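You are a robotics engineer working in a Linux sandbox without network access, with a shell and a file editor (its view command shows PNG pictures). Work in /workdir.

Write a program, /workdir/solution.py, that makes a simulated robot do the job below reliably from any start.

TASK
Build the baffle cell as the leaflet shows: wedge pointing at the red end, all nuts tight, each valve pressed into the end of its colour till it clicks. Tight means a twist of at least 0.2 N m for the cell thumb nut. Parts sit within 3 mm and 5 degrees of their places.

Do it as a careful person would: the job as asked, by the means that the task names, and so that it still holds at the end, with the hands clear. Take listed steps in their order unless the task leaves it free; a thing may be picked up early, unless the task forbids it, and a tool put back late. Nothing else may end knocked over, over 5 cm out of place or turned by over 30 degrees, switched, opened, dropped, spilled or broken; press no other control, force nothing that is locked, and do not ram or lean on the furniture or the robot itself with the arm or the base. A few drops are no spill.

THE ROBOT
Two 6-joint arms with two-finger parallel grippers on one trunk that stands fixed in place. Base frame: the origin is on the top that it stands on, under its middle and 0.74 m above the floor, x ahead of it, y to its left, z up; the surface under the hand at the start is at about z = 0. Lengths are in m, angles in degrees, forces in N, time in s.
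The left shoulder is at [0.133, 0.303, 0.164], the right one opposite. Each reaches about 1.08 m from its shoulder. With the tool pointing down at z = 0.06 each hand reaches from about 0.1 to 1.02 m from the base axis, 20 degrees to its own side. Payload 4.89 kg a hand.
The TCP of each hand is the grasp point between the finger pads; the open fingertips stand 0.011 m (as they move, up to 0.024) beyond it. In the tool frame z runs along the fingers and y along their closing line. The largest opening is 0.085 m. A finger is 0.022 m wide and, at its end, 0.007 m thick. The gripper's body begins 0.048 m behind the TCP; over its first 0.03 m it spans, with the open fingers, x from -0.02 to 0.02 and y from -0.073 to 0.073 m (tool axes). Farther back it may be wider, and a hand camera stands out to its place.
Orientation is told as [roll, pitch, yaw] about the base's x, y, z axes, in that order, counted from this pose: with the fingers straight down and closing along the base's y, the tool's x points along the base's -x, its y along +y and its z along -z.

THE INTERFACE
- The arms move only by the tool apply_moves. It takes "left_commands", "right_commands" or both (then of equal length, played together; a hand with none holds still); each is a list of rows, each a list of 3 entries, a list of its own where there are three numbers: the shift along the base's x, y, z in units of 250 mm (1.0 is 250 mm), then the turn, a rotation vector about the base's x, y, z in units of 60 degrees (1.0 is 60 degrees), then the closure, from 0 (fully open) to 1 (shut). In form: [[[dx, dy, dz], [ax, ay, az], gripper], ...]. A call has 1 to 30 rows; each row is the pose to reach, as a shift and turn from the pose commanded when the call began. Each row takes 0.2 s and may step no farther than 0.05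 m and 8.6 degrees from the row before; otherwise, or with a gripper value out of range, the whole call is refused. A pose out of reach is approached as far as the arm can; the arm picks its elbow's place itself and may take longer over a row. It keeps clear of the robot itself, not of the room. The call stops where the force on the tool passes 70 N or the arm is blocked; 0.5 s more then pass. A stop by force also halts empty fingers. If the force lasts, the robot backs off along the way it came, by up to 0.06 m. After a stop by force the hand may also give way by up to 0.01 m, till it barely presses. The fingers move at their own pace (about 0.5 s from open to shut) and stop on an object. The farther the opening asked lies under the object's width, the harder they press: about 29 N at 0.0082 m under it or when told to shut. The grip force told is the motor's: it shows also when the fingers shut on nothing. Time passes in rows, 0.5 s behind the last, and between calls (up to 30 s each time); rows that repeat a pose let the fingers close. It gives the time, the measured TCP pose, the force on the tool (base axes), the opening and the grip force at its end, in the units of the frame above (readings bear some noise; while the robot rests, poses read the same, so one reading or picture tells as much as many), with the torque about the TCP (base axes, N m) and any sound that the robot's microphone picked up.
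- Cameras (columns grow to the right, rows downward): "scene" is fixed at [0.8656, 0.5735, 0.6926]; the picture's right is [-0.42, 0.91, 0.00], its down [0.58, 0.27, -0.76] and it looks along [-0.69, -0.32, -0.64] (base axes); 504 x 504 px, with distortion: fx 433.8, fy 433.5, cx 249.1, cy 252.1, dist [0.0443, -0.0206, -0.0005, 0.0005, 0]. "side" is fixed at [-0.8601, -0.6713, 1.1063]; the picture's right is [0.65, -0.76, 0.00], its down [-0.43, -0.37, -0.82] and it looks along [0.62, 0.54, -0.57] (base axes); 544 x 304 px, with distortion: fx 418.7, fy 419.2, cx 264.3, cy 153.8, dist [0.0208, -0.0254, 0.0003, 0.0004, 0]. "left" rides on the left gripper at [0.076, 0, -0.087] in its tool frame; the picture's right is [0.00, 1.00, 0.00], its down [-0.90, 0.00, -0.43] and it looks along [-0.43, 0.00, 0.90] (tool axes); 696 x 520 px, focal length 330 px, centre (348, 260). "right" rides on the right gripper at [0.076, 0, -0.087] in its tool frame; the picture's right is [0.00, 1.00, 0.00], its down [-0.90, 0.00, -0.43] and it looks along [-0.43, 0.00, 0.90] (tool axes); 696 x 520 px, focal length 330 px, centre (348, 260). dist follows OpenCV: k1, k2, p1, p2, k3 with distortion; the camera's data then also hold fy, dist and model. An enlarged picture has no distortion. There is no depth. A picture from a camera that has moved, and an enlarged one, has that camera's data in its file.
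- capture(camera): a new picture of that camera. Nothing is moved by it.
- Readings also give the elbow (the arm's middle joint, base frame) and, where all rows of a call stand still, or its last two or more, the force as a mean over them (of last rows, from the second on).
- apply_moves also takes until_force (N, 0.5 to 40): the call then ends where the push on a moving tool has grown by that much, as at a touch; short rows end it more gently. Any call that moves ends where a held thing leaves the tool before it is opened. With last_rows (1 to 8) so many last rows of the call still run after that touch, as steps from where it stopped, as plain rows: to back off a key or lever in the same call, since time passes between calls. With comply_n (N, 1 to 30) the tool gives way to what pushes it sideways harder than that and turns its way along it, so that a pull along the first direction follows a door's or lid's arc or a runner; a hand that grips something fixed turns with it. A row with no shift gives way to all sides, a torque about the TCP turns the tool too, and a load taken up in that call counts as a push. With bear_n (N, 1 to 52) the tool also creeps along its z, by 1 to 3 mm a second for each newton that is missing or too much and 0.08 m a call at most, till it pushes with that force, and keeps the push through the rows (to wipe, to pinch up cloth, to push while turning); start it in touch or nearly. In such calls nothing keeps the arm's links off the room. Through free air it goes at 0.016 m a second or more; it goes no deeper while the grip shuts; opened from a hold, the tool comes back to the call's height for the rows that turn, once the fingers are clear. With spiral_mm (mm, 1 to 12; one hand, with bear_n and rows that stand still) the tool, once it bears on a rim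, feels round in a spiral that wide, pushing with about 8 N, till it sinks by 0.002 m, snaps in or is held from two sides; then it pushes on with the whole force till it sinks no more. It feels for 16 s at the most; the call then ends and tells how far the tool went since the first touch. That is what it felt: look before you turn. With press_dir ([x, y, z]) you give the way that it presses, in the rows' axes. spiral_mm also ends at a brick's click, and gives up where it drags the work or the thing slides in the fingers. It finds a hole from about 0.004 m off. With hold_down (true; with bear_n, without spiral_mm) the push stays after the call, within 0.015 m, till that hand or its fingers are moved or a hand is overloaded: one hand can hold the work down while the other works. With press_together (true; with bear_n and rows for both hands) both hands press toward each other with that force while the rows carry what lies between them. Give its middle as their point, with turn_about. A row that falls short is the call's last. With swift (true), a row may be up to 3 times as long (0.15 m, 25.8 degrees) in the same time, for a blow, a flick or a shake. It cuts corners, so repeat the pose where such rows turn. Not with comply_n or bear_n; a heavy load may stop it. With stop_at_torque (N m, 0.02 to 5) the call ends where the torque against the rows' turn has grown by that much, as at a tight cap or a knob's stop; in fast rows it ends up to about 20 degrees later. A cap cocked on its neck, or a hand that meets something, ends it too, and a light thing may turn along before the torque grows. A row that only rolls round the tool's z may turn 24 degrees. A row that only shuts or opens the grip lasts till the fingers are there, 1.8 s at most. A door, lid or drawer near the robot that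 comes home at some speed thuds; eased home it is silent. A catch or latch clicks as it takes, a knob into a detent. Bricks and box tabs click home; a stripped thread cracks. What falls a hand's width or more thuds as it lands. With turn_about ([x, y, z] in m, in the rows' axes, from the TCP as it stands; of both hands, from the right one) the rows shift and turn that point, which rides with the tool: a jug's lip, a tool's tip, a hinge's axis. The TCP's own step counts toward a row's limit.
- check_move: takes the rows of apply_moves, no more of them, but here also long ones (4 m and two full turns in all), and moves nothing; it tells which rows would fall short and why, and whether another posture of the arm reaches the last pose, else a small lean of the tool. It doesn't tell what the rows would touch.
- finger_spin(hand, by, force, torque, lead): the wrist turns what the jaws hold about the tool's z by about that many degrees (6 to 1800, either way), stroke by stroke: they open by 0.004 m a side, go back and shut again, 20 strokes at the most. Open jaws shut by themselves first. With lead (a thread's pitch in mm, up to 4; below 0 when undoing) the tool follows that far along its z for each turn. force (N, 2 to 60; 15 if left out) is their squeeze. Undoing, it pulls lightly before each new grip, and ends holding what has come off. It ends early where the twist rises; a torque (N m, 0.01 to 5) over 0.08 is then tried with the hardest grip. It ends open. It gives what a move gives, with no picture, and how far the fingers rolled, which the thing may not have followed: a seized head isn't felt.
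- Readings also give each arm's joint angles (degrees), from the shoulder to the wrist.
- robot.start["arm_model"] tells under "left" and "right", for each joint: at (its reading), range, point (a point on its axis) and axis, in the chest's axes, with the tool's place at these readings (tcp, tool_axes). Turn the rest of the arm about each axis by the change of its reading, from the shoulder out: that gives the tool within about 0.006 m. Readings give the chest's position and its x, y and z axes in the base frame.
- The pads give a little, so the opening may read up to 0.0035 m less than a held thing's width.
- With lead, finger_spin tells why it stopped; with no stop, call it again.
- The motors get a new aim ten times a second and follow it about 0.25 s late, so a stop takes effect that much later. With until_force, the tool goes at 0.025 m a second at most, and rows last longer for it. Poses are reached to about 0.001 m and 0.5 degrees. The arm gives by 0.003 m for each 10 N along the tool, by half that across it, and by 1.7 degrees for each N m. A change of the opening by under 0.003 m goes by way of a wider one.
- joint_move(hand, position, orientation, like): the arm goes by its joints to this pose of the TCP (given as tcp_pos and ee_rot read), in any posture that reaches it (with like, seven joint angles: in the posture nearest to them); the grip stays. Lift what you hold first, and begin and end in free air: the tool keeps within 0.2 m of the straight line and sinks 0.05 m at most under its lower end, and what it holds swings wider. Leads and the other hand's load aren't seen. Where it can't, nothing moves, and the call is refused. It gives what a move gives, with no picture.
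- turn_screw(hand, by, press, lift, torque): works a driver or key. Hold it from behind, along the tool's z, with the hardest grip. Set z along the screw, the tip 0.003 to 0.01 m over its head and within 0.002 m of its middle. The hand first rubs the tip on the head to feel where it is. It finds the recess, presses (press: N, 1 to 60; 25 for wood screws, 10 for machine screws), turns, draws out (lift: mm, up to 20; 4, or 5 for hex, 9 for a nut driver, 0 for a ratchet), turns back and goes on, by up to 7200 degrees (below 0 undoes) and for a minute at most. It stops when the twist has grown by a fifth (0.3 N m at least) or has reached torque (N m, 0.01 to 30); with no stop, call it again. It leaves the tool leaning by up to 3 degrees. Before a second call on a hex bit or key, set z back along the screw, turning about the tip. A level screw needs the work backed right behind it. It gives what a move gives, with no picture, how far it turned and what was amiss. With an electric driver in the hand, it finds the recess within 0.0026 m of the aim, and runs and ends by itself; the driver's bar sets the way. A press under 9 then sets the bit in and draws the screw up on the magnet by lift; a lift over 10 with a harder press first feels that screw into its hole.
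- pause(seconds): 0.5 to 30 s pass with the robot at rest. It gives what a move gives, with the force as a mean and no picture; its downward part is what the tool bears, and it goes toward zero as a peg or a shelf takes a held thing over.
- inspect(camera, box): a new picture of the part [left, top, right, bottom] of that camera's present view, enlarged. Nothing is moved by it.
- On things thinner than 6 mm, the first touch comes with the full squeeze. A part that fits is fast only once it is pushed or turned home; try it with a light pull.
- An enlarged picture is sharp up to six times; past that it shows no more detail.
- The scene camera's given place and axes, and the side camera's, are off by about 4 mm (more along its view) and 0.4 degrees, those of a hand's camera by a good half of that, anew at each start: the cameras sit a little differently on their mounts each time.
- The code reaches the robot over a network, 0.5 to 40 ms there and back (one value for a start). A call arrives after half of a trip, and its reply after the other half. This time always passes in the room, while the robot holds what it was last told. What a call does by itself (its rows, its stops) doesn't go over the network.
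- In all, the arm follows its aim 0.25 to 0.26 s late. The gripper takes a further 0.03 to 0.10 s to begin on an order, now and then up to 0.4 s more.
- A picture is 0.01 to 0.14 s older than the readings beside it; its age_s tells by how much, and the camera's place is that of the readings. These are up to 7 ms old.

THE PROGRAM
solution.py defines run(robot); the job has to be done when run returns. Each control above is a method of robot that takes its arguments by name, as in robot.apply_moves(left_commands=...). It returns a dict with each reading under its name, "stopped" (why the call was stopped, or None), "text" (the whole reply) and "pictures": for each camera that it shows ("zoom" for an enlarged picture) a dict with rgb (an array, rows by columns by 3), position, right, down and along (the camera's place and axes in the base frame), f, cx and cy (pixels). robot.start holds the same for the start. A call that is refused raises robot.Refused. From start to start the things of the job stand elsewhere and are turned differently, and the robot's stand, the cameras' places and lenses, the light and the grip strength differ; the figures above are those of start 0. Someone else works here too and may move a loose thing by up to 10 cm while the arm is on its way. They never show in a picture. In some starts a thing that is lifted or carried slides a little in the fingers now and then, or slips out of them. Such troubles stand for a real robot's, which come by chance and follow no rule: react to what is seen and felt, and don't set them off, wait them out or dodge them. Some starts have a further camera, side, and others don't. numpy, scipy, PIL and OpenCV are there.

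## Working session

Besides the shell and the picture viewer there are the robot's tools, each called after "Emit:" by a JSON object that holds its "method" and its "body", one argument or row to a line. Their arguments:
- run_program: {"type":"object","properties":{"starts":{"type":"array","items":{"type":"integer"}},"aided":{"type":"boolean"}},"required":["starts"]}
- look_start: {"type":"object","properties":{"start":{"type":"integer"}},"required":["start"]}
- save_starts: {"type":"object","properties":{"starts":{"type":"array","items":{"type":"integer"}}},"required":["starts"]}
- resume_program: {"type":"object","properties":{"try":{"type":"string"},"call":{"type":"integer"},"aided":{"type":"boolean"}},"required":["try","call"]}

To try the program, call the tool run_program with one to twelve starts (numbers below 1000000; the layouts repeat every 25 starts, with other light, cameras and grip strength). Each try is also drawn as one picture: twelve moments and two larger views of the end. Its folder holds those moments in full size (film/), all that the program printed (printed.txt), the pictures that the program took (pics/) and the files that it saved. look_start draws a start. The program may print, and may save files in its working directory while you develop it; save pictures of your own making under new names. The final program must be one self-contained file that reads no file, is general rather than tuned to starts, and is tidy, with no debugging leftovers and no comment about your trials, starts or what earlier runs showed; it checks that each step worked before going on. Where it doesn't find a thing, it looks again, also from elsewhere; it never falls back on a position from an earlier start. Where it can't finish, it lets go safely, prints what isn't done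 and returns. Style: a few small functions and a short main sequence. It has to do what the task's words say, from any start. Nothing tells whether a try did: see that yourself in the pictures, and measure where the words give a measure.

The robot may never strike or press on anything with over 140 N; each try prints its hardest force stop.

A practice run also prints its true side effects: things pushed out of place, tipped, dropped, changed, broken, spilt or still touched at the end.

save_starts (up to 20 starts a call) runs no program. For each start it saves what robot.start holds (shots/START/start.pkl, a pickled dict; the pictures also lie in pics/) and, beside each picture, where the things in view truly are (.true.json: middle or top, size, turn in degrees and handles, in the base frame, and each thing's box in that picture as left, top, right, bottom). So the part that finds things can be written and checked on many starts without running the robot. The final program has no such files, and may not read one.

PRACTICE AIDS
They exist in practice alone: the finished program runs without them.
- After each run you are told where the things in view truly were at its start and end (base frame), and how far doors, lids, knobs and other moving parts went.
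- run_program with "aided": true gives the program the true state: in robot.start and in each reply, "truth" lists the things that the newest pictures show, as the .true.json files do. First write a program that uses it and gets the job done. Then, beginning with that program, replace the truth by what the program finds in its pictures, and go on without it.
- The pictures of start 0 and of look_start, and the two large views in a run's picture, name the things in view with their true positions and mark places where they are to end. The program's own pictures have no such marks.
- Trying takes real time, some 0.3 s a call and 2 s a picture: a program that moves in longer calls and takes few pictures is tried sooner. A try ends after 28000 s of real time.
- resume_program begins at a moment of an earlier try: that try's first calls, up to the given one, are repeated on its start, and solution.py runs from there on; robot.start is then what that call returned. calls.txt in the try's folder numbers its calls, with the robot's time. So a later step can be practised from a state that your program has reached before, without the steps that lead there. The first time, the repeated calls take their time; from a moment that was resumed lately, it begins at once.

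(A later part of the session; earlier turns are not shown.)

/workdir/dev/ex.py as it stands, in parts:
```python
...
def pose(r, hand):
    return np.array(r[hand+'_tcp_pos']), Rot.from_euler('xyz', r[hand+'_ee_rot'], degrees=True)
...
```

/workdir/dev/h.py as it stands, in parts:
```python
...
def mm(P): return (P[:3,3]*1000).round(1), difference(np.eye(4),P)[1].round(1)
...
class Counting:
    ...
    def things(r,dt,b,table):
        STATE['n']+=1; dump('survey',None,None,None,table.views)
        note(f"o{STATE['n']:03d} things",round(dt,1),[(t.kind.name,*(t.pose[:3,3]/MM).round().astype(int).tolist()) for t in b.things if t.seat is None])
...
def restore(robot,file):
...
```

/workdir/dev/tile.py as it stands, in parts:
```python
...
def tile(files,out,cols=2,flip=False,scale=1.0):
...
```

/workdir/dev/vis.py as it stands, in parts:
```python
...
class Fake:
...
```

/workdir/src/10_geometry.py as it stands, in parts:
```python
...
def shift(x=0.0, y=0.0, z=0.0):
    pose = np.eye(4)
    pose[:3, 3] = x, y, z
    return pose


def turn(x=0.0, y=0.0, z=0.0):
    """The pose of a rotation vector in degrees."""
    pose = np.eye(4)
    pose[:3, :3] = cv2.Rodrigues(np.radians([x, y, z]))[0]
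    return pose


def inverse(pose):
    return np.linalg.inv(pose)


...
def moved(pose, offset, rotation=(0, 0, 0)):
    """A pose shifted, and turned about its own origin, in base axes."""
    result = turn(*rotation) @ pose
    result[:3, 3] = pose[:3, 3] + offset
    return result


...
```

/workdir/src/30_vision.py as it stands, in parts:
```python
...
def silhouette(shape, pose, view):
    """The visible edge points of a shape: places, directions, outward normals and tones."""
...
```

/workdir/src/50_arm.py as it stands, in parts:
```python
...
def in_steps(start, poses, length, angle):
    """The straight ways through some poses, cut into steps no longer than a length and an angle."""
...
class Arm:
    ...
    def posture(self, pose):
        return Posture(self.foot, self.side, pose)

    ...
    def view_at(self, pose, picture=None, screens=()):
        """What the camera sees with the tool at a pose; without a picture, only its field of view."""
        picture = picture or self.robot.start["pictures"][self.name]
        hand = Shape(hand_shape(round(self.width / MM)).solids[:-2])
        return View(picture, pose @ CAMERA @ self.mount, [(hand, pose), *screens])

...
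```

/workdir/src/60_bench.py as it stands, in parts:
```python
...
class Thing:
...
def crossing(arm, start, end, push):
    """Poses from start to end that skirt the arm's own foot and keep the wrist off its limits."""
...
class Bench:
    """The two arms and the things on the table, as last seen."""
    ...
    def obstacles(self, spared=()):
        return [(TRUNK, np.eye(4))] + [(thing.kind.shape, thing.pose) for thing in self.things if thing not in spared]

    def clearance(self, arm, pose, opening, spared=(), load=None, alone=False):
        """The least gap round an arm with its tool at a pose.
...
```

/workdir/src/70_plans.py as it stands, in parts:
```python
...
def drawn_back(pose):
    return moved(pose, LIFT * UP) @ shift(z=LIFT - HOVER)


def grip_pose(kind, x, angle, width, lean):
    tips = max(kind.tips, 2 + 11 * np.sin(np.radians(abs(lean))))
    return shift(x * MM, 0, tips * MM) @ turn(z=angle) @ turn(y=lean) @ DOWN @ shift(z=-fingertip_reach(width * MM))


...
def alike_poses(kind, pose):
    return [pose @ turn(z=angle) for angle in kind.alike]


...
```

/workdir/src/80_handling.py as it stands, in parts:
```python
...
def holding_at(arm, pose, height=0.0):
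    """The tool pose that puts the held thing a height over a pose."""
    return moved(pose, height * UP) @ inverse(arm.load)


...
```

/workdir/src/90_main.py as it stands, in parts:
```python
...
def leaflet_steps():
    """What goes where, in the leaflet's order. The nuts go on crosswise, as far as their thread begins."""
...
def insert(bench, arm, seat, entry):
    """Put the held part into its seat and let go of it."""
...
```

```bash
cd /workdir; cut -c1-200 runs/019_start9/log.txt | tail -n +151 | head -60; echo; grep -n -v "confirm\|until_force': 10\|until_force': 6" runs/019_start14/log.txt | cut -c1-200 | tail -n 45
```

```text
[1071.2 #501] lower True -0.2
[1083.0 #510] o077 examine cell base right 0.57 [214.   45.8  -0. ] [-0.   0.  -7.9] moved [-0.9 -0.3 -0. ] [-0.   0.   0.2]
[1090.3 #516] o078 examine thumb nut right 0.92 [141.9  89.5  42.6] [-0. -0. 56.] moved [0.7 0.3 0.6] [ 0.  -0.   3.9]
[1090.3 #516] misfit thumb nut False [0.6 0.3 0.6] [ 0.  -0.   3.9]
[1090.3 #516] ===== tighten thumb nut
[1096.8 #522] o079 examine thumb nut right 0.92 [141.5  89.3  42.3] [ 0.   0.  56.8] moved [-0.4 -0.2 -0.3] [0.  0.  0.8]
[1102.9 #526] o080 confirm thumb nut right 0.98 [141.5  89.5  42.3] [-0.   0.  56.9] moved [-0.   0.2 -0. ] [-0.   0.   0.1]
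[1111.2 #530] play {'until_force': 6} None off [-0.1  0.3 -0.1] F [1.0, 0.3, 0.1] w 0.0389
[1111.2 #531] o081 confirm thumb nut right 1.0 [141.7  89.7  42.3] [-0.   0.  56.9] moved [ 0.2  0.1 -0. ] [-0.   0.   0.1]
[1172.0 #532] spin 1050.0 7 None [0.1424, 0.0888, 0.0664]
[1240.2 #533] spin 1080.0 7 None [0.1418, 0.088, 0.0633]
[1260.9 #534] spin 41.0 2 the twist at the wrist rose to the torque asked for [0.1413, 0.0874, 0.063]
[1271.3 #542] o082 examine cell base right 0.55 [213.4  44.4  -0. ] [-0.   0.  -7.2] moved [-0.5 -1.5 -0. ] [0.  0.  0.7]
[1279.1 #548] o083 examine thumb nut right 0.95 [140.   87.   34.6] [ 0.  -0.  -6.8] moved [-0.2  0.1 -0.4] [ 0.  -0.   0.4]
[1279.1 #548] misfit thumb nut False [-0.2  0.1 -0.4] [ 0.  -0.   0.4]
[1279.1 #548] ===== fit_part thumb nut
[1288.3 #554] o084 examine thumb nut right 0.85 [ 316.7 -292.5   -0. ] [0.  0.  0.6] moved [-0.3  1.5 -0. ] [0.  0.  0.6]
[1291.3 #556] choose thumb nut ('right', np.float64(11.8), array([ 0. ,  0. , 27.9]), array([  0., 180.,   0.])) 1.4
[1294.7 #558] o085 confirm thumb nut right 1.0 [ 316.5 -292.2   -0. ] [0.  0.  0.5] moved [-0.2  0.3 -0. ] [-0.   0.  -0.1]
[1303.0 #562] play {'until_force': 6} None off [0.6 0.1 0.9] F [0.4, -0.8, 0.7] w 0.0392
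[1303.0 #563] o086 confirm thumb nut right 1.0 [ 316.6 -292.    -0. ] [-0.   0.   0.5] moved [0.1 0.2 0. ] [-0.  0. -0.]
[1306.4 #565] play {'until_force': 10} None off [-0.2  0.  -0.6] F [0.6, -0.3, -1.1] w 0.0269
[1312.0 #569] o087 confirm cell base right 0.21 [213.4  44.4  -0. ] [-0.   0.  -7.2] moved [-0.   0.1 -0. ] [-0.  0.  0.]
[1320.5 #576] o088 examine cell base right 0.53 [213.4  44.4  -0. ] [-0.   0.  -7.2] moved [-0.  0. -0.] [-0.  0. -0.]
[1325.8 #578] Setback: the thumb nut is not in the hand.
[1336.2 #584] play {'until_force': 4} None off [ 0.9  0.3 -0.1] F [-0.2, -0.6, 0.0] w 0.0853
[1338.0 #585] play {'until_force': 3} None off [-0.   0.6 -0.9] F [0.4, 0.1, 0.2] w 0.0853
[1385.3 #609] o089 things 5.4 [('cell base', 212, 45, 0), ('leaflet', 515, 93, 0), ('thumb nut', 275, -42, 0), ('red valve', 416, -9, 4), ('blue valve', 356, 147, 4), ('fitting stand', 425, 168, 0)]
[1399.3 #615] o090 examine cell base left 0.7 [214.1  44.1  -0. ] [ 0.   0.  -7.6] moved [ 2.1 -0.9 -0. ] [ 0.  -0.   0.4]
[1408.4 #621] o091 examine red valve left 0.65 [415.8  -7.   -0. ] [ -0.    0.  166.3] moved [-0.2  2.  -4. ] [ -0.    0.  166.3]
[1418.2 #627] o092 examine blue valve left 0.77 [355.2 148.3  -0. ] [-0.  -0.  66.8] moved [-0.8  1.3 -4. ] [-0.  -0.  66.8]
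[1427.9 #633] o093 examine thumb nut left 0.0 [275. -42.   0.] [0. 0. 0.] moved [0. 0. 0.] [0. 0. 0.]
[1444.0 #641] o094 examine thumb nut right 0.0 [275. -42.   0.] [ 0. -0.  0.] moved [0. 0. 0.] [ 0. -0.  0.]
[1444.0 #641] Setback: the thumb nut is not where it was.
[1492.2 #664] o095 things 5.7 [('cell base', 215, 45, 0), ('leaflet', 518, 93, 0), ('red valve', 413, -9, 4), ('blue valve', 356, 147, 4), ('fitting stand', 425, 168, 0)]
[1505.9 #670] o096 examine cell base left 0.76 [214.2  43.9  -0. ] [ 0.  -0.  -7.6] moved [-0.8 -1.1 -0. ] [ 0.  -0.   0.4]
[1515.1 #676] o097 examine red valve left 0.74 [416.   -7.2  -0. ] [ -0.    0.  166.6] moved [ 3.   1.8 -4. ] [ -0.    0.  166.6]
[1525.3 #682] o098 examine blue valve left 0.64 [355.2 148.1  -0. ] [-0.   0.  66.5] moved [-0.8  1.1 -4. ] [-0.   0.  66.5]
[1525.3 #682] Setback: no thumb nut is to be seen.
[1580.0 #706] o099 things 4.7 [('cell base', 212, 45, 0), ('leaflet', 515, 93, 0), ('thumb nut', 281, -42, 0), ('red valve', 416, -9, 4), ('blue valve', 356, 147, 4), ('fitting stand', 425, 168, 0)]
[1592.7 #712] o100 examine cell base left 0.72 [214.1  43.9  -0. ] [ 0.  -0.  -7.6] moved [ 2.1 -1.1 -0. ] [ 0.  -0.   0.4]
[1601.7 #718] o101 examine red valve left 0.78 [415.8  -6.9  -0. ] [ -0.    0.  166.4] moved [-0.2  2.1 -4. ] [ -0.    0.  166.4]
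[1611.7 #724] o102 examine blue valve left 0.64 [354.8 148.   -0. ] [-0.  -0.  67.1] moved [-1.2  1.  -4. ] [-0.  -0.  67.1]
[1621.4 #730] o103 examine thumb nut left 0.0 [281. -42.   0.] [0. 0. 0.] moved [ 0. -0.  0.] [0. 0. 0.]
[1637.5 #738] o104 examine thumb nut right 0.0 [281. -42.   0.] [-0.  0.  0.] moved [-0.  0.  0.] [-0.  0.  0.]
[1637.5 #738] Setback: the thumb nut is not where it was.
[1685.4 #761] o105 things 5.4 [('cell base', 212, 45, 0), ('leaflet', 515, 93, 0), ('red valve', 416, -9, 4), ('blue valve', 356, 147, 4), ('fitting stand', 425, 168, 0)]
[1699.3 #767] o106 examine cell base left 0.72 [214.   43.9  -0. ] [ 0.   0.  -7.6] moved [ 2.  -1.1 -0. ] [0.  0.  0.4]
[1708.5 #773] o107 examine red valve left 0.69 [415.7  -7.1  -0. ] [  0.    0.  166.7] moved [-0.3  1.9 -4. ] [  0.    0.  166.7]
[1718.6 #779] o108 examine blue valve left 0.75 [355.1 148.2  -0. ] [-0.  -0.  66.8] moved [-0.9  1.2 -4. ] [-0.  -0.  66.8]
[1718.6 #779] Setback: no thumb nut is to be seen.
[1773.4 #803] o109 things 5.3 [('cell base', 215, 45, 0), ('leaflet', 518, 93, 0), ('red valve', 416, -9, 4), ('blue valve', 356, 147, 4), ('fitting stand', 425, 168, 0)]
[1786.3 #809] o110 examine cell base left 0.74 [214.3  43.9  -0. ] [ 0.  -0.  -7.6] moved [-0.7 -1.1 -0. ] [ 0.  -0.   0.4]
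[1795.3 #815] o111 examine red valve left 0.8 [416.   -6.9  -0. ] [ -0.    0.  166.4] moved [ 0.   2.1 -4. ] [ -0.    0.  166.4]
[1805.5 #821] o112 examine blue valve left 0.63 [355.1 148.    0. ] [ 0.  -0.  68.2] moved [-0.9  1.  -4. ] [ 0.  -0.  68.2]
[1805.5 #821] Setback: no thumb nut is to be seen.
[1805.5 #821] Stopped: the thumb nut could not be fitted. Not done: thumb nut, red valve, blue valve.

3:[  88.4 #44] o002 calibrate cell base left 0.91 [273.1 108.1  -0. ] [  0.    0.  -91.7] moved [0. 0. 0.] [0. 0. 0.]
4:[ 121.2 #64] o003 calibrate cell base right 0.83 [273.8 108.4  -0. ] [  0.    0.  -91.3] moved [0. 0. 0.] [0. 0. 0.]
5:[ 130.1 #70] o004 examine red valve right 0.6 [363.6 124.4  -0. ] [  -0.     0.  -173.3] moved [ 1.6  1.4 -4. ] [  -0.     0.  -173.3]
6:[ 139.5 #76] o005 examine blue valve right 0.8 [425.8 201.2   7.5] [  0.    0.  -91.5] moved [0.8 0.2 3.5] [  0.    0.  -91.5]
7:[ 149.2 #82] o006 examine wedge baffle right 0.97 [343.  -70.4  -0. ] [-0.  -0.  47.5] moved [-1.  -1.4 -0. ] [ -0.    0.  122.5]
8:[ 151.9 #84] choose wedge baffle ('right', np.float64(10.7), array([ 4.,  0., 26.]), array([  0., 180.,   0.])) 0.3
14:[ 177.2 #99] o010 look_in_hand wedge baffle right 0.89 [ 4.  -0.2 25.8] [ -0.2 180.    0.1] moved [-0.1 -0.3  0.1] [-0.   0.1 -0.2]
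15:[ 184.4 #103] play {'until_force': 5} 6 (right hand): the force on the tool changed by as muc off [0.2 0.6 1.7] F [0.1, -0.9, 0.5] w 0.0262
16:[ 184.4 #103] lower True -0.4
17:[ 195.7 #112] o011 examine cell base right 0.48 [273.6 108.7  -0. ] [  0.    0.  -91.4] moved [-0.   0.2 -0. ] [-0.   0.  -0.1]
18:[ 202.4 #118] o012 examine wedge baffle right 0.99 [275.6 160.7  11.6] [  0.   0. -91.] moved [ 0.6 -0.  -1.4] [-0.   0.   0.4]
19:[ 202.4 #118] misfit wedge baffle False [ 0.   0.6 -1.4] [-0.  -0.   0.4]
20:[ 202.4 #118] ===== fit_part diamond baffle
21:[ 210.8 #124] o013 examine diamond baffle right 0.86 [96.9 84.1 -0. ] [ -0.   -0.  121.4] moved [-1.1  0.1 -0. ] [ 0.  -0.   1.4]
22:[ 221.2 #129] choose diamond baffle ('left', np.float64(5.3), array([ 0. ,  0. , 26.1]), array([169.3, -61.3,   0. ])) 0.7
28:[ 256.3 #150] o017 examine cell base left 0.56 [272.9 108.   -0. ] [  0.    0.  -91.7] moved [-0.8 -0.7 -0. ] [-0.   0.  -0.3]
29:[ 261.2 #152] Setback: the diamond baffle is not in the hand.
30:[ 279.9 #159] play {'until_force': 4} None off [ 0.1 -0.2  0.5] F [0.2, 0.0, 0.4] w 0.0855
31:[ 281.6 #160] play {'until_force': 3} None off [-0.1 -0.4  0.2] F [0.0, -0.2, 0.5] w 0.0855
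32:[ 336.0 #186] o018 things 12.7 [('cell base', 272, 108, 0), ('leaflet', 488, 72, 0), ('spacer strip', 263, 462, 0), ('spacer strip', 143, 261, 0), ('diamond baffle', 269, 132, 0), ('bar baffle', 21
33:[ 356.8 #192] o019 examine cell base left 0.66 [273.1 108.1   0. ] [ -0.   -0.  -91.7] moved [1.1 0.1 0. ] [-0.  -0.   0.3]
34:[ 365.2 #198] o020 examine red valve left 0.69 [362.5 124.7  -0. ] [   0.   -0. -173.] moved [-2.5 -1.3 -4. ] [   0.   -0. -173.]
35:[ 375.2 #204] o021 examine blue valve left 0.71 [425.  200.2   7.3] [ -0.    0.  -89.4] moved [-0.  -0.8  3.3] [ -0.    0.  -89.4]
36:[ 383.6 #206] Setback: the diamond baffle is not where it was.
37:[ 426.9 #227] o022 things 11.4 [('cell base', 272, 108, 0), ('leaflet', 488, 72, 0), ('spacer strip', 143, 261, 0), ('spacer strip', 263, 459, 0), ('diamond baffle', 272, 132, 0), ('bar baffle', 21
38:[ 446.3 #233] o023 examine cell base left 0.66 [273.2 108.3   0. ] [ -0.   -0.  -91.7] moved [1.2 0.3 0. ] [-0.  -0.   0.3]
39:[ 454.4 #239] o024 examine red valve left 0.61 [362.3 124.8  -0. ] [   0.    -0.  -171.4] moved [ 0.3  1.8 -4. ] [   0.    -0.  -171.4]
40:[ 464.4 #245] o025 examine blue valve left 0.71 [424.8 200.4   7.4] [  0.   -0.  -88.3] moved [-0.2 -0.6  3.4] [  0.   -0.  -88.3]
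41:[ 471.8 #247] Setback: the diamond baffle is not where it was.
42:[ 514.8 #268] o026 things 12.4 [('cell base', 272, 108, 0), ('leaflet', 488, 72, 0), ('spacer strip', 263, 459, 0), ('spacer strip', 143, 261, 0), ('diamond baffle', 272, 132, 0), ('bar baffle', 21
43:[ 535.3 #274] o027 examine cell base left 0.62 [273.  108.2   0. ] [ -0.   -0.  -91.7] moved [1.  0.2 0. ] [-0.  -0.   0.3]
44:[ 543.4 #280] o028 examine red valve left 0.59 [362.4 124.8  -0. ] [   0.    -0.  -171.7] moved [ 0.4  1.8 -4. ] [   0.    -0.  -171.7]
45:[ 553.3 #286] o029 examine blue valve left 0.71 [425.  200.3   7.3] [  0.   -0.  -88.4] moved [ 0.  -0.7  3.3] [  0.   -0.  -88.4]
46:[ 560.8 #288] Setback: the diamond baffle is not where it was.
47:[ 604.3 #310] o030 things 9.2 [('cell base', 272, 108, 0), ('leaflet', 488, 72, 0), ('spacer strip', 263, 462, 0), ('spacer strip', 143, 261, 0), ('diamond baffle', 269, 132, 0), ('bar baffle', 212
48:[ 621.3 #316] o031 examine cell base left 0.6 [273.1 108.1   0. ] [ -0.   -0.  -91.7] moved [1.1 0.1 0. ] [-0.  -0.   0.3]
49:[ 629.6 #322] o032 examine red valve left 0.61 [362.1 124.6  -0. ] [   0.    -0.  -172.1] moved [ 0.1 -1.4 -4. ] [   0.    -0.  -172.1]
50:[ 639.4 #328] o033 examine blue valve left 0.7 [424.9 200.3   7.3] [ -0.    0.  -89.3] moved [-0.1 -0.7  3.3] [ -0.    0.  -89.3]
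51:[ 647.8 #330] Setback: the diamond baffle is not where it was.
52:[ 691.0 #351] o034 things 11.9 [('cell base', 275, 108, 0), ('leaflet', 488, 75, 0), ('spacer strip', 143, 261, 0), ('spacer strip', 263, 459, 0), ('bar baffle', 212, -129, 0), ('thumb nut', 278, -
53:[ 711.0 #357] o035 examine cell base left 0.63 [273.  108.3   0. ] [ -0.   -0.  -91.7] moved [-2.   0.3  0. ] [-0.  -0.   0.3]
54:[ 719.2 #363] o036 examine red valve left 0.63 [362.5 124.7  -0. ] [  -0.    -0.  -172.4] moved [ 0.5  1.7 -4. ] [  -0.    -0.  -172.4]
55:[ 729.1 #369] o037 examine blue valve left 0.81 [424.8 200.6   7.4] [  0.   -0.  -89.7] moved [-0.2 -0.4  3.4] [  0.   -0.  -89.7]
56:[ 729.1 #369] Setback: no diamond baffle is to be seen.
57:[ 729.1 #369] Stopped: the diamond baffle could not be fitted. Not done: diamond baffle, bar baffle, spacer strip, spacer strip, window, thumb nut, thumb nut, thumb nut, thumb nut, red valve, blue 
```

```bash
cd /workdir; grep -n -v "confirm\|until_force': 10\|until_force': 6\|misfit\|examine cell" runs/019_start106/log.txt | cut -c1-210 | tail -n 70
```

```text
31:[ 248.4 #145] lower True 0.4
33:[ 266.1 #160] o019 examine diamond baffle right 0.96 [301.1 103.3  13. ] [ 0.  -0.  89.4] moved [ 0.  -0.5 -0. ] [-0.   0.   0.1]
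35:[ 266.1 #160] ===== fit_part bar baffle
36:[ 273.7 #166] o020 examine bar baffle right 0.96 [ 275.1 -159.9   -0. ] [  0.    0.  136.8] moved [ 0.1 -0.9 -0. ] [0.  0.  1.8]
37:[ 275.4 #168] choose bar baffle ('right', np.float64(11.1), array([ 0. ,  0. , 25.5]), array([180.,  -0.,   0.])) 0.4
43:[ 299.7 #183] o024 look_in_hand bar baffle right 0.96 [ 0.4  0.2 25.6] [-179.6    0.     0.5] moved [-0.2  1.6  0.4] [0.3 0.3 0. ]
44:[ 307.0 #187] play {'until_force': 5} 6 (right hand): the force on the tool changed by as muc off [0.2 0.4 1.8] F [0.0, -0.1, 1.5] w 0.0323
45:[ 307.0 #187] lower True -0.2
47:[ 325.3 #202] o026 examine bar baffle right 0.99 [300.8  51.8  13.1] [  0.   -0.  -90.8] moved [0.7 0.1 0.1] [-0.   0.  -0.1]
49:[ 325.3 #202] ===== fit_part spacer strip
50:[ 333.2 #208] o027 examine spacer strip right 0.97 [ 99.  227.4  -0. ] [ -0.    0.  109.8] moved [-2.  -3.6 -0. ] [-0.  -0.   1.8]
51:[ 334.9 #210] choose spacer strip ('right', np.float64(8.3), array([-27. ,   0. ,  26.2]), array([  0., 180.,   0.])) 0.2
56:[ 352.6 #220] Setback: the right arm has no free way to [0.33 0.08 0.1 ].
57:[ 365.5 #225] o030 look_in_hand spacer strip right 0.86 [-26.3   0.2  25.7] [   0.3 -179.9   -0. ] moved [ 0.   0.6 -0. ] [ 0.   0.3 -0. ]
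58:[ 371.0 #227] play {'until_force': 4} None off [-0.2 -0.8  0.9] F [-0.2, -0.2, -1.2] w 0.0219
59:[ 372.4 #228] play {'until_force': 3} 4 (right hand): the force on the tool changed by as muc off [-0.3 -0.   2.1] F [-0.1, 0.2, -0.4] w 0.0219
60:[ 420.5 #253] o031 things 11.3 [('cell base', 302, 105, 0), ('leaflet', 512, 78, 0), ('spacer strip', 284, 369, 0), ('spacer strip', 239, -198, 0), ('thumb nut', 470, -102, 0), ('thumb nut', 224, -75, 0), ('
62:[ 449.7 #265] o033 examine red valve left 0.63 [463.3 -15.3  -0. ] [-0. -0. 26.] moved [-0.7 -0.3 -4. ] [-0. -0. 26.]
63:[ 461.5 #271] o034 examine blue valve left 0.51 [392.5 204.5   9.4] [ 53.  -57.8  11.7] moved [30.5 36.5 49.4] [ 53.  -57.8  11.7]
64:[ 472.1 #277] o035 examine spacer strip left 0.99 [281.1 366.   -0. ] [ 0.  -0.  76.9] moved [-2.9 -3.  -0. ] [ 0.  -0.  -1.1]
65:[ 480.0 #281] choose spacer strip ('right', np.float64(7.8), array([-27. ,   0. ,  26.2]), array([  0., 180.,   0.])) 0.4
71:[ 505.4 #295] o039 look_in_hand spacer strip right 0.78 [-28.1   0.3  27.2] [  -0.2 -180.    -0.2] moved [-0.1 -0.1 -0. ] [-0.  0.  0.]
72:[ 514.2 #299] play {'until_force': 5} 16 (right hand): the force on the tool changed by as mu off [-0.3  0.1  1.9] F [0.7, 0.3, 1.8] w 0.0222
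73:[ 514.2 #299] lower True -0.1
75:[ 533.6 #315] o041 examine spacer strip right 0.74 [333.8 102.4  13.1] [-3.4 -3.4 89.1] moved [-0.1 -0.9  0.1] [-0.  -4.3 -0.1]
77:[ 533.6 #315] ===== fit_part spacer strip
78:[ 541.7 #321] o042 examine spacer strip right 0.96 [ 240.  -196.4   -0. ] [0.  0.  0.1] moved [ 1.   1.6 -0. ] [0.  0.  0.1]
79:[ 543.4 #323] choose spacer strip ('right', np.float64(8.6), array([-27. ,   0. ,  26.2]), array([  0., 180.,   0.])) 0.2
85:[ 565.3 #337] o046 look_in_hand spacer strip right 0.79 [-27.3   0.6  26.2] [  -0.5 -179.9    0.5] moved [-0.  -0.8 -0. ] [-0.   0.1 -0.6]
86:[ 574.0 #341] play {'until_force': 5} 16 (right hand): the force on the tool changed by as mu off [-0.7  0.6  2.2] F [-0.4, 0.2, 0.5] w 0.0221
87:[ 574.0 #341] lower True 0.3
89:[ 592.2 #356] o048 examine spacer strip right 0.75 [268.4 104.4  13.5] [-2.8 -2.9 88.7] moved [0.4 0.3 0.5] [ 0.  -3.6 -0.5]
91:[ 592.2 #356] ===== fit_part window
92:[ 600.4 #362] o049 examine window right 1.0 [414.7 370.8  -0. ] [-0.   0.  91.9] moved [-1.3  1.8 -0. ] [-0.   0.  -1.1]
93:[ 603.8 #364] choose window ('right', np.float64(11.8), array([ 0. ,  0. , 37.2]), array([ 46.6, 173.9,   0. ])) 1.9
98:[ 623.0 #376] heard: thud
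99:[ 623.0 #376] play {} 8 (right hand): the held thing left the tool; the comma off [ 68.  156.   42.9] F [-0.5, 0.5, 1.4] w 0.0
100:[ 623.0 #376] Setback: the right arm stopped in row 8 (right hand): the held thing left the tool; the commanded pose is now the measured one.
101:[ 669.1 #399] o052 things 10.6 [('cell base', 302, 105, 0), ('leaflet', 512, 78, 0), ('thumb nut', 470, -102, 0), ('thumb nut', 224, -75, 0), ('thumb nut', 389, -102, 0), ('thumb nut', 293, -96, 0), ('red v
103:[ 699.2 #412] o054 examine red valve left 0.63 [463.3 -15.4  -0. ] [-0. -0. 26.] moved [-0.7 -0.4 -4. ] [-0. -0. 26.]
104:[ 710.7 #418] o055 examine blue valve left 0.49 [392.3 204.5   9.4] [  80.1   69.4 -128.6] moved [30.3 36.5 49.4] [  80.1   69.4 -128.6]
105:[ 719.8 #424] o056 examine window left 0.9 [400.8 356.8  -0. ] [ 0.   0.  86.1] moved [-0.2 -0.2 -0. ] [-0.   0.  -0.9]
106:[ 723.5 #426] choose window ('left', np.float64(11.5), array([ 0. ,  0. , 37.2]), array([155.9,  90. ,   0. ])) 2.2
112:[ 744.6 #440] o060 look_in_hand window left 0.74 [ 0.2 -0.5 36.7] [155.8  89.8  -0.3] moved [0.2 0.5 0.1] [-0.1  0.2 -0.1]
113:[ 751.6 #444] play {'until_force': 5} 7 (left hand): the force on the tool changed by as much off [-0.   0.9 19.3] F [0.6, -1.2, -2.4] w 0.0215
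114:[ 752.9 #445] play {'bear_n': 10, 'press_dir': [0, 0, -1]} None off [  0.4  -0.5 -12.5] F [-0.6, 0.4, -2.1] w 0.0215
115:[ 752.9 #445] lower False 4.8
116:[ 756.0 #446] play {'until_force': 15} None off [-0.1  0.   0.2] F [-0.8, -0.1, -2.5] w 0.0215
118:[ 763.9 #453] Setback: the cell base is not where it was.
119:[ 780.7 #459] play {'until_force': 4} None off [ 0.5 -0.5  0.4] F [0.1, 0.4, -0.3] w 0.0853
120:[ 782.4 #460] play {'until_force': 3} None off [-0.  -0.5  0.7] F [-0.3, 0.4, -0.7] w 0.0853
121:[ 836.6 #485] o062 things 9.0 [('cell base', 302, 105, 0), ('leaflet', 512, 78, 0), ('thumb nut', 389, -102, 0), ('thumb nut', 470, -102, 0), ('thumb nut', 293, -96, 0), ('thumb nut', 224, -75, 0), ('red va
123:[ 862.6 #497] o064 examine red valve left 0.59 [463.3 -15.5  -0. ] [-0.  -0.  25.9] moved [-0.7 -0.5 -4. ] [-0.  -0.  25.9]
124:[ 873.5 #503] o065 examine blue valve left 0.53 [388.8 206.6   7.1] [-37.7 -90.5 124.5] moved [23.8 38.6 47.1] [-37.7 -90.5 124.5]
125:[ 886.3 #506] Setback: the window is not where it was.
126:[ 929.5 #527] o066 things 9.9 [('cell base', 302, 105, 0), ('leaflet', 512, 78, 0), ('thumb nut', 224, -75, 0), ('thumb nut', 470, -102, 0), ('thumb nut', 389, -102, 0), ('thumb nut', 293, -96, 0), ('red va
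128:[ 957.5 #539] o068 examine red valve left 0.6 [463.2 -15.5  -0. ] [-0. -0. 26.] moved [-0.8 -0.5 -4. ] [-0. -0. 26.]
129:[ 969.4 #545] o069 examine blue valve left 0.46 [393.2 204.   10.5] [ 52.8 -59.8  11.6] moved [31.2 36.  50.5] [ 52.8 -59.8  11.6]
130:[ 982.8 #548] Setback: the window is not where it was.
131:[1026.4 #570] o070 things 10.3 [('cell base', 302, 105, 0), ('leaflet', 512, 78, 0), ('thumb nut', 470, -102, 0), ('thumb nut', 224, -75, 0), ('thumb nut', 392, -102, 0), ('thumb nut', 293, -96, 0), ('red v
133:[1054.7 #582] o072 examine red valve left 0.63 [463.3 -15.5  -0. ] [-0.  -0.  26.7] moved [-0.7 -0.5 -4. ] [-0.  -0.  26.7]
134:[1066.7 #588] o073 examine blue valve left 0.46 [392.4 204.6   9.3] [ 54.1 -56.9  10.2] moved [30.4 36.6 49.3] [ 54.1 -56.9  10.2]
135:[1080.1 #591] Setback: the window is not where it was.
136:[1124.7 #613] o074 things 10.7 [('cell base', 302, 105, 0), ('leaflet', 512, 78, 0), ('thumb nut', 389, -102, 0), ('thumb nut', 470, -102, 0), ('thumb nut', 293, -96, 0), ('thumb nut', 224, -75, 0), ('red v
138:[1153.4 #625] o076 examine red valve left 0.59 [463.3 -15.6  -0. ] [-0.  -0.  26.1] moved [-0.7 -0.6 -4. ] [-0.  -0.  26.1]
139:[1164.7 #631] o077 examine blue valve left 0.55 [389.3 205.7   5.8] [  72.9   67.  -130.4] moved [24.3 37.7 45.8] [  72.9   67.  -130.4]
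140:[1174.2 #637] o078 examine window left 0.1 [336.4 188.    0. ] [ -0.    0.  153.5] moved [ 4.4 -4.   0. ] [-0.  -0.  -2.5]
141:[1190.8 #645] o079 examine window right 0.11 [332.8 189.1   0. ] [  0.  -0. 157.] moved [ 0.8 -2.9  0. ] [0. 0. 1.]
142:[1190.8 #645] Setback: the window is not where it was.
143:[1190.8 #645] Stopped: the window could not be fitted. Not done: window, thumb nut, thumb nut, thumb nut, thumb nut, red valve, blue valve.
```

```bash
cd /workdir; cat > /tmp/m.py <<'E'
import sys,cv2
sys.path.insert(0,'/workdir/dev')
from tile import tile
ims=[cv2.imread(f) for f in sys.argv[3:]]
tile(ims,sys.argv[1],int(sys.argv[2]))
E
cat dev/tile.py; python3 /tmp/m.py /tmp/a.jpg 2 runs/019_start9/o087_confirm.jpg runs/019_start14/o016_confirm.jpg runs/019_start9/o044_confirm.jpg runs/019_start9/o075_confirm.jpg; ls runs/019_start14/*cell* 2>/dev/null; grep "cell base" runs/019_start14/log.txt | head -8 | cut -c1-150
```

```text
import cv2,numpy as np,sys
def tile(files,out,cols=2,flip=False,scale=1.0):
    ims=[cv2.imread(f) if isinstance(f,str) else f for f in files]
    if flip: ims=[i[::-1,::-1] for i in ims]
    h=max(i.shape[0] for i in ims); w=max(i.shape[1] for i in ims)
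    rows=(len(ims)+cols-1)//cols
    m=np.zeros((rows*h,cols*w,3),np.uint8)
    for k,i in enumerate(ims):
        m[k//cols*h:k//cols*h+i.shape[0],k%cols*w:k%cols*w+i.shape[1]]=i
    if scale!=1: m=cv2.resize(m,None,fx=scale,fy=scale,interpolation=cv2.INTER_AREA)
    cv2.imwrite(out,m)
if __name__=='__main__':
    tile(sys.argv[4:],sys.argv[1],int(sys.argv[2]),scale=float(sys.argv[3]))
[  54.8 #27] o001 things 12.7 [('cell base', 272, 108, 0), ('leaflet', 488, 72, 0), ('spacer strip', 263, 459, 0), ('spacer strip', 143, 261, 0), ('we
[  88.4 #44] o002 calibrate cell base left 0.91 [273.1 108.1  -0. ] [  0.    0.  -91.7] moved [0. 0. 0.] [0. 0. 0.]
[ 121.2 #64] o003 calibrate cell base right 0.83 [273.8 108.4  -0. ] [  0.    0.  -91.3] moved [0. 0. 0.] [0. 0. 0.]
[ 177.2 #98] o009 confirm cell base right 0.78 [273.6 108.5  -0. ] [  0.    0.  -91.3] moved [-0.2  0.1 -0. ] [-0. -0.  0.]
[ 195.7 #112] o011 examine cell base right 0.48 [273.6 108.7  -0. ] [  0.    0.  -91.4] moved [-0.   0.2 -0. ] [-0.   0.  -0.1]
[ 247.9 #143] o016 confirm cell base left 0.22 [273.7 108.6   0. ] [  0.    0.  -91.4] moved [ 0.1 -0.1  0. ] [-0.  0. -0.]
[ 256.3 #150] o017 examine cell base left 0.56 [272.9 108.   -0. ] [  0.    0.  -91.7] moved [-0.8 -0.7 -0. ] [-0.   0.  -0.3]
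[ 336.0 #186] o018 things 12.7 [('cell base', 272, 108, 0), ('leaflet', 488, 72, 0), ('spacer strip', 263, 462, 0), ('spacer strip', 143, 261, 0), ('d
```

View /tmp/a.jpg

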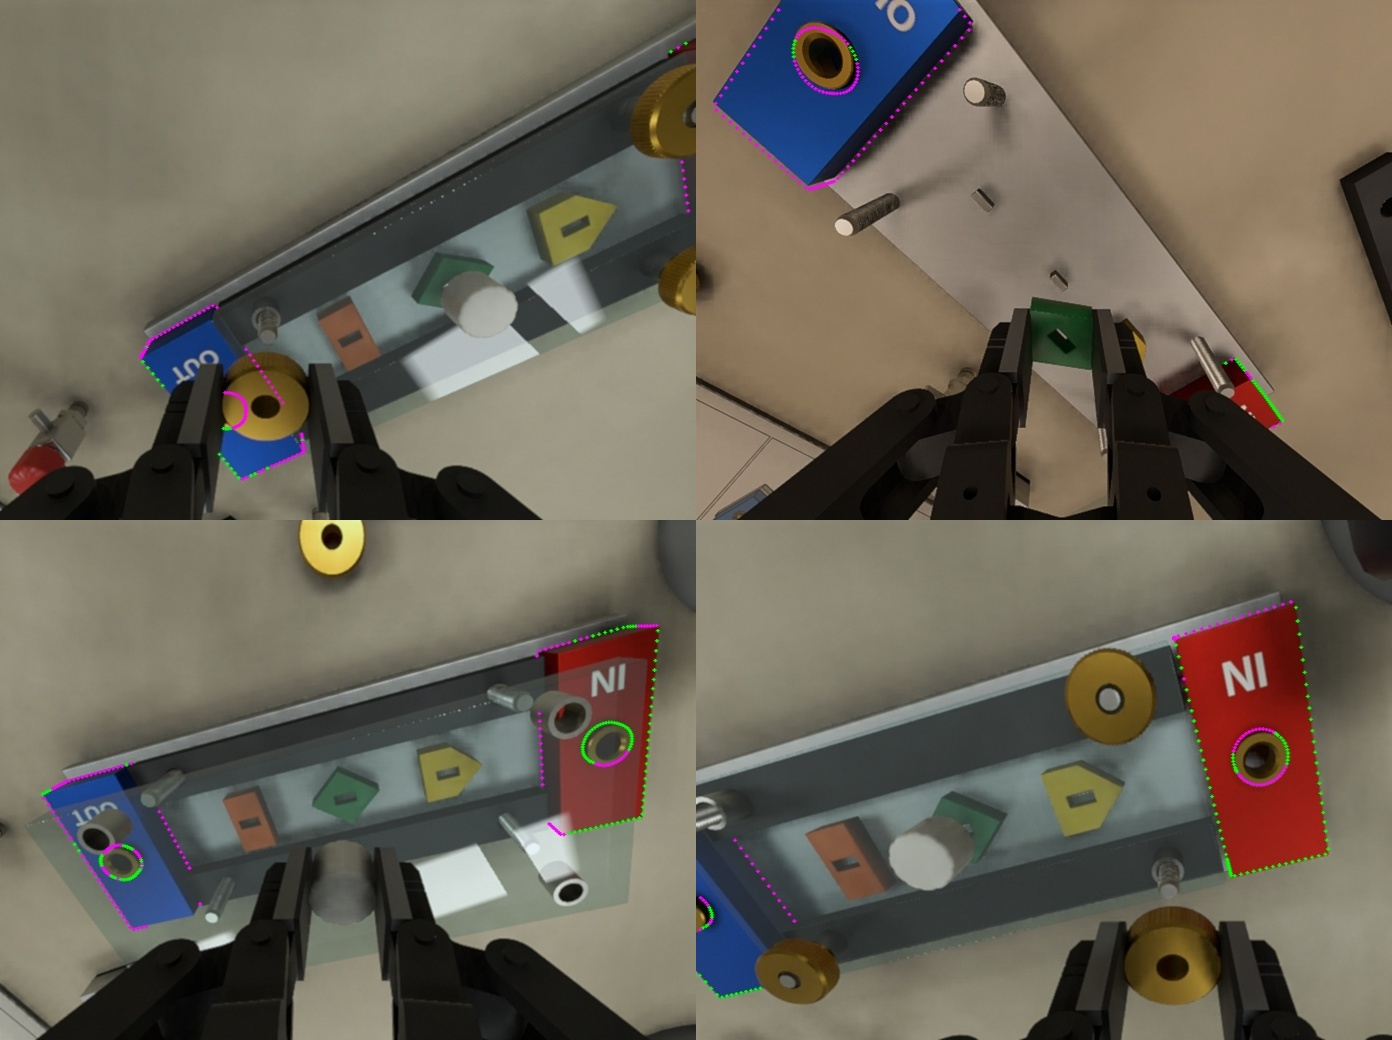

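```bash
cd /workdir/dev; ls ../runs/019_start106/state*; cat > t11.py <<'E'
from h import *
import time
r=Fake(6); 
class R(Fake):
    pass
b,steps=restore(r,'019_start106/state0202.pkl')
L,Rr=b.arms; L.pose=L.parked
s=[t for t in b.things if t.kind is STRIP and t.pose[0,3]<0.15][0]
s.pose=shift(.099,.2274)@turn(z=109.8)
grip=grip_pose(STRIP,-27,0,22,0)
Rr.pose=drawn_back(s.pose@grip); Rr.held=s; Rr.load=inverse(grip); Rr.width=.022
print([(t.kind.name,mm(t.pose)) for t in b.things])
for seat in alike_poses(STRIP,steps[3].seat):
    goal=holding_at(Rr,b.cell.pose@seat,0.058)
    print(mm(goal),Rr.posture(goal).roll,Rr.posture(Rr.pose).roll)
    room=lambda p:b.clearance(Rr,p,Rr.width,[s],(STRIP.shape,Rr.load))
    print(room(Rr.pose),room(goal))
    for height,push in itertools.product((0,.15,.24),(0,.1,.2)):
        first,last=(moved(p,UP*max(0,height-p[2,3])) for p in (Rr.pose,goal))
        way=[*in_steps(Rr.pose,[first],.03,9),*crossing(Rr,first,last,push),*in_steps(last,[goal],.03,9)]
        print(height,push,[int(room(p)*1000) for p in way])
E
python3 t11.py; sed -n 218,224p ../runs/019_start106/calls.txt | cut -c1-300
```

```text
../runs/019_start106/state0118.pkl
../runs/019_start106/state0160.pkl
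../runs/019_start106/state0202.pkl
../runs/019_start106/state0315.pkl
../runs/019_start106/state0356.pkl
[('cell base', (array([300.8, 103.8,  -0. ]), array([  0. ,  -0. , -90.8]))), ('leaflet', (array([509.,  81.,   0.]), array([0., 0., 1.]))), ('spacer strip', (array([281., 369.,   0.]), array([ 0.,  0., 78.]))), ('spacer strip', (array([ 99. , 227.4,   0. ]), array([  0. ,   0. , 109.8]))), ('wedge baffle', (array([301.5, 155.8,  13. ]), array([  0. ,  -0. , -90.8]))), ('diamond baffle', (array([300.8, 103.8,  13. ]), array([-0. , -0. , 89.2]))), ('bar baffle', (array([300.8,  51.8,  13.1]), array([  0. ,  -0. , -90.8]))), ('thumb nut', (array([470., -99.,   0.]), array([0., 0., 0.]))), ('thumb nut', (array([ 389., -102.,    0.]), array([0., 0., 0.]))), ('thumb nut', (array([224., -72.,   0.]), array([0., 0., 0.]))), ('thumb nut', (array([293., -93.,   0.]), array([0., 0., 0.]))), ('red valve', (array([464.2, -14.8,  -0. ]), array([-0.,  0., 27.]))), ('blue valve', (array([390.2, 206.5,   6.2]), array([  72.7,   70.2, -131.7]))), ('window', (array([413., 372.,   0.]), array([ 0.,  0., 93.]))), ('fitting stand', (array([413., 162.,   0.]), array([ 0.,  0., 90.])))]
(array([334.2, 130.3,  97.2]), array([128.1, 126.4,   0. ])) 141.69345811307153 -36.62055712653413
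0.034053836422815925 0.020699922840757903
0 0 [37, 41, 42, 39, 37, 35, 30, 36, 28, 28, 29, 25, 19, 11, 11, 12, 12, 13, 13, 14, 14, 15, 15, 15, 16, 16, 17, 17, 18, 18, 19, 19, 20, 20]
0 0.1 [37, 40, 42, 40, 38, 36, 34, 31, 33, 28, 28, 29, 25, 21, 11, 11, 12, 12, 12, 13, 13, 14, 14, 15, 15, 15, 16, 16, 17, 17, 18, 18, 18, 19, 19, 20, 20]
0 0.2 [37, 39, 42, 41, 39, 37, 36, 32, 35, 33, 28, 28, 29, 25, 25, 16, 11, 11, 12, 12, 12, 13, 13, 14, 14, 15, 15, 15, 16, 16, 16, 17, 17, 17, 18, 18, 19, 19, 19, 20, 20]
0.15 0 [34, 25, 15, 21, 27, 33, 35, 37, 35, 35, 36, 38, 41, 44, 49, 55, 59, 56, 54, 53, 52, 55, 61, 68, 73, 73, 72, 72, 73, 73, 73, 73, 73, 73, 69, 69, 69, 47, 20]
0.15 0.1 [34, 25, 15, 20, 26, 31, 34, 36, 36, 35, 35, 36, 38, 41, 44, 49, 54, 59, 57, 55, 53, 52, 52, 57, 63, 70, 73, 73, 72, 72, 73, 73, 73, 73, 73, 73, 73, 69, 69, 69, 47, 20]
0.15 0.2 [34, 25, 15, 20, 25, 30, 34, 35, 37, 36, 35, 35, 36, 38, 40, 43, 47, 51, 56, 59, 56, 54, 53, 52, 52, 56, 61, 66, 73, 73, 73, 72, 72, 73, 73, 73, 73, 73, 73, 73, 71, 69, 69, 69, 47, 20]
0.24 0 [34, 22, 15, 3, -1, -1, 3, 9, 15, 21, 25, 27, 33, 36, 38, 41, 44, 49, 55, 59, 56, 54, 53, 52, 55, 61, 68, 77, 86, 96, 98, 98, 98, 98, 98, 98, 98, 98, 98, 98, 98, 98, 73, 49, 20]
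0.24 0.1 [34, 22, 15, 3, -1, -1, 3, 8, 14, 19, 24, 26, 30, 34, 36, 38, 41, 44, 49, 54, 59, 57, 55, 53, 52, 52, 57, 63, 70, 77, 86, 95, 98, 98, 98, 98, 98, 98, 98, 98, 98, 98, 98, 98, 98, 73, 49, 20]
0.24 0.2 [34, 22, 15, 3, -1, -1, 3, 7, 12, 17, 22, 25, 27, 31, 35, 36, 38, 40, 43, 47, 51, 56, 59, 56, 54, 53, 52, 52, 56, 61, 66, 73, 80, 88, 97, 98, 98, 98, 98, 98, 98, 98, 98, 98, 98, 98, 98, 98, 98, 73, 49, 20]
(array([333.5,  76.3,  97.2]), array([-126.4,  128.1,   -0. ])) -41.76663286633814 -36.62055712653413
0.034053836422815925 0.020699922840757903
0 0 [36, 31, 37, 40, 27, 18, 15, 17, 19, 20]
0 0.1 [39, 42, 50, 38, 39, 36, 27, 14, 15, 17, 18, 19, 20]
0 0.2 [41, 34, 37, 50, 35, 34, 40, 34, 27, 20, 15, 15, 16, 17, 18, 19, 20]
0.15 0 [34, 25, 15, 35, 40, 37, 59, 73, 73, 73, 73, 73, 69, 47, 20]
0.15 0.1 [34, 25, 15, 30, 40, 44, 38, 56, 73, 73, 73, 73, 73, 73, 73, 69, 47, 20]
0.15 0.2 [34, 25, 15, 27, 34, 40, 45, 35, 49, 62, 73, 73, 73, 73, 73, 73, 73, 73, 71, 69, 47, 20]
0.24 0 [34, 22, 15, 3, -1, -1, 17, 37, 37, 59, 82, 98, 98, 98, 98, 98, 98, 98, 73, 49, 20]
0.24 0.1 [34, 22, 15, 3, -1, -1, 13, 28, 42, 38, 56, 73, 91, 98, 98, 98, 98, 98, 98, 98, 98, 73, 49, 20]
0.24 0.2 [34, 22, 15, 3, -1, -1, 9, 21, 33, 43, 35, 49, 62, 75, 89, 98, 98, 98, 98, 98, 98, 98, 98, 98, 98, 73, 49, 20]
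218 348.6 s apply_moves
219 350.8 s apply_moves
220 352.6 s apply_moves
221 358.4 s apply_moves
222 359.3 s check_move
223 359.6 s check_move
224 365.5 s apply_moves
```

```bash
cd /workdir/dev; cat > t12.py <<'E'
from h import *
b=Bench(Fake(6)); arm=b.arms[1]; b.cell.pose=shift(.3,.1); b.things=[b.cell]
for st in leaflet_steps():
    x,a,w=st.kind.grips[0]; arm.width=w*MM
    out=[]
    for over in (max(st.entry+.02,.04),.08,.11):
        c=[]
        for x,a,w in st.kind.grips:
          for goal in alike_poses(st.kind,b.cell.pose@st.seat)[:2]:
            P=moved(goal,over*UP); T=P@grip_pose(st.kind,x,a,w,0)
            v=arm.view_at(T,screens=[(st.kind.shape,P)]+b.obstacles([b.cell])[1:])
            c.append(len(silhouette(CELL.shape,b.cell.pose,v)[0]))
        out.append(np.percentile(c,[0,25,50]).astype(int).tolist())
    print(st.kind.name,out)
    b.things.append(Thing(st.kind,b.cell.pose@st.seat))
E
python3 t12.py
```

```text
wedge baffle [[71, 84, 97], [31, 66, 102], [45, 87, 129]]
diamond baffle [[145, 145, 145], [161, 161, 161], [197, 197, 197]]
bar baffle [[63, 108, 150], [41, 132, 225], [47, 164, 253]]
spacer strip [[109, 109, 109], [148, 148, 148], [153, 153, 153]]
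spacer strip [[109, 109, 109], [148, 148, 148], [153, 153, 153]]
window [[116, 121, 147], [141, 160, 183], [134, 175, 234]]
thumb nut [[21, 82, 152], [59, 137, 176], [117, 157, 218]]
thumb nut [[21, 80, 152], [50, 133, 169], [108, 157, 214]]
thumb nut [[21, 78, 152], [52, 126, 172], [109, 152, 212]]
thumb nut [[21, 75, 152], [43, 126, 165], [100, 152, 210]]
red valve [[120, 126, 136], [140, 152, 154], [152, 152, 202]]
blue valve [[120, 126, 136], [140, 152, 154], [152, 152, 196]]
```

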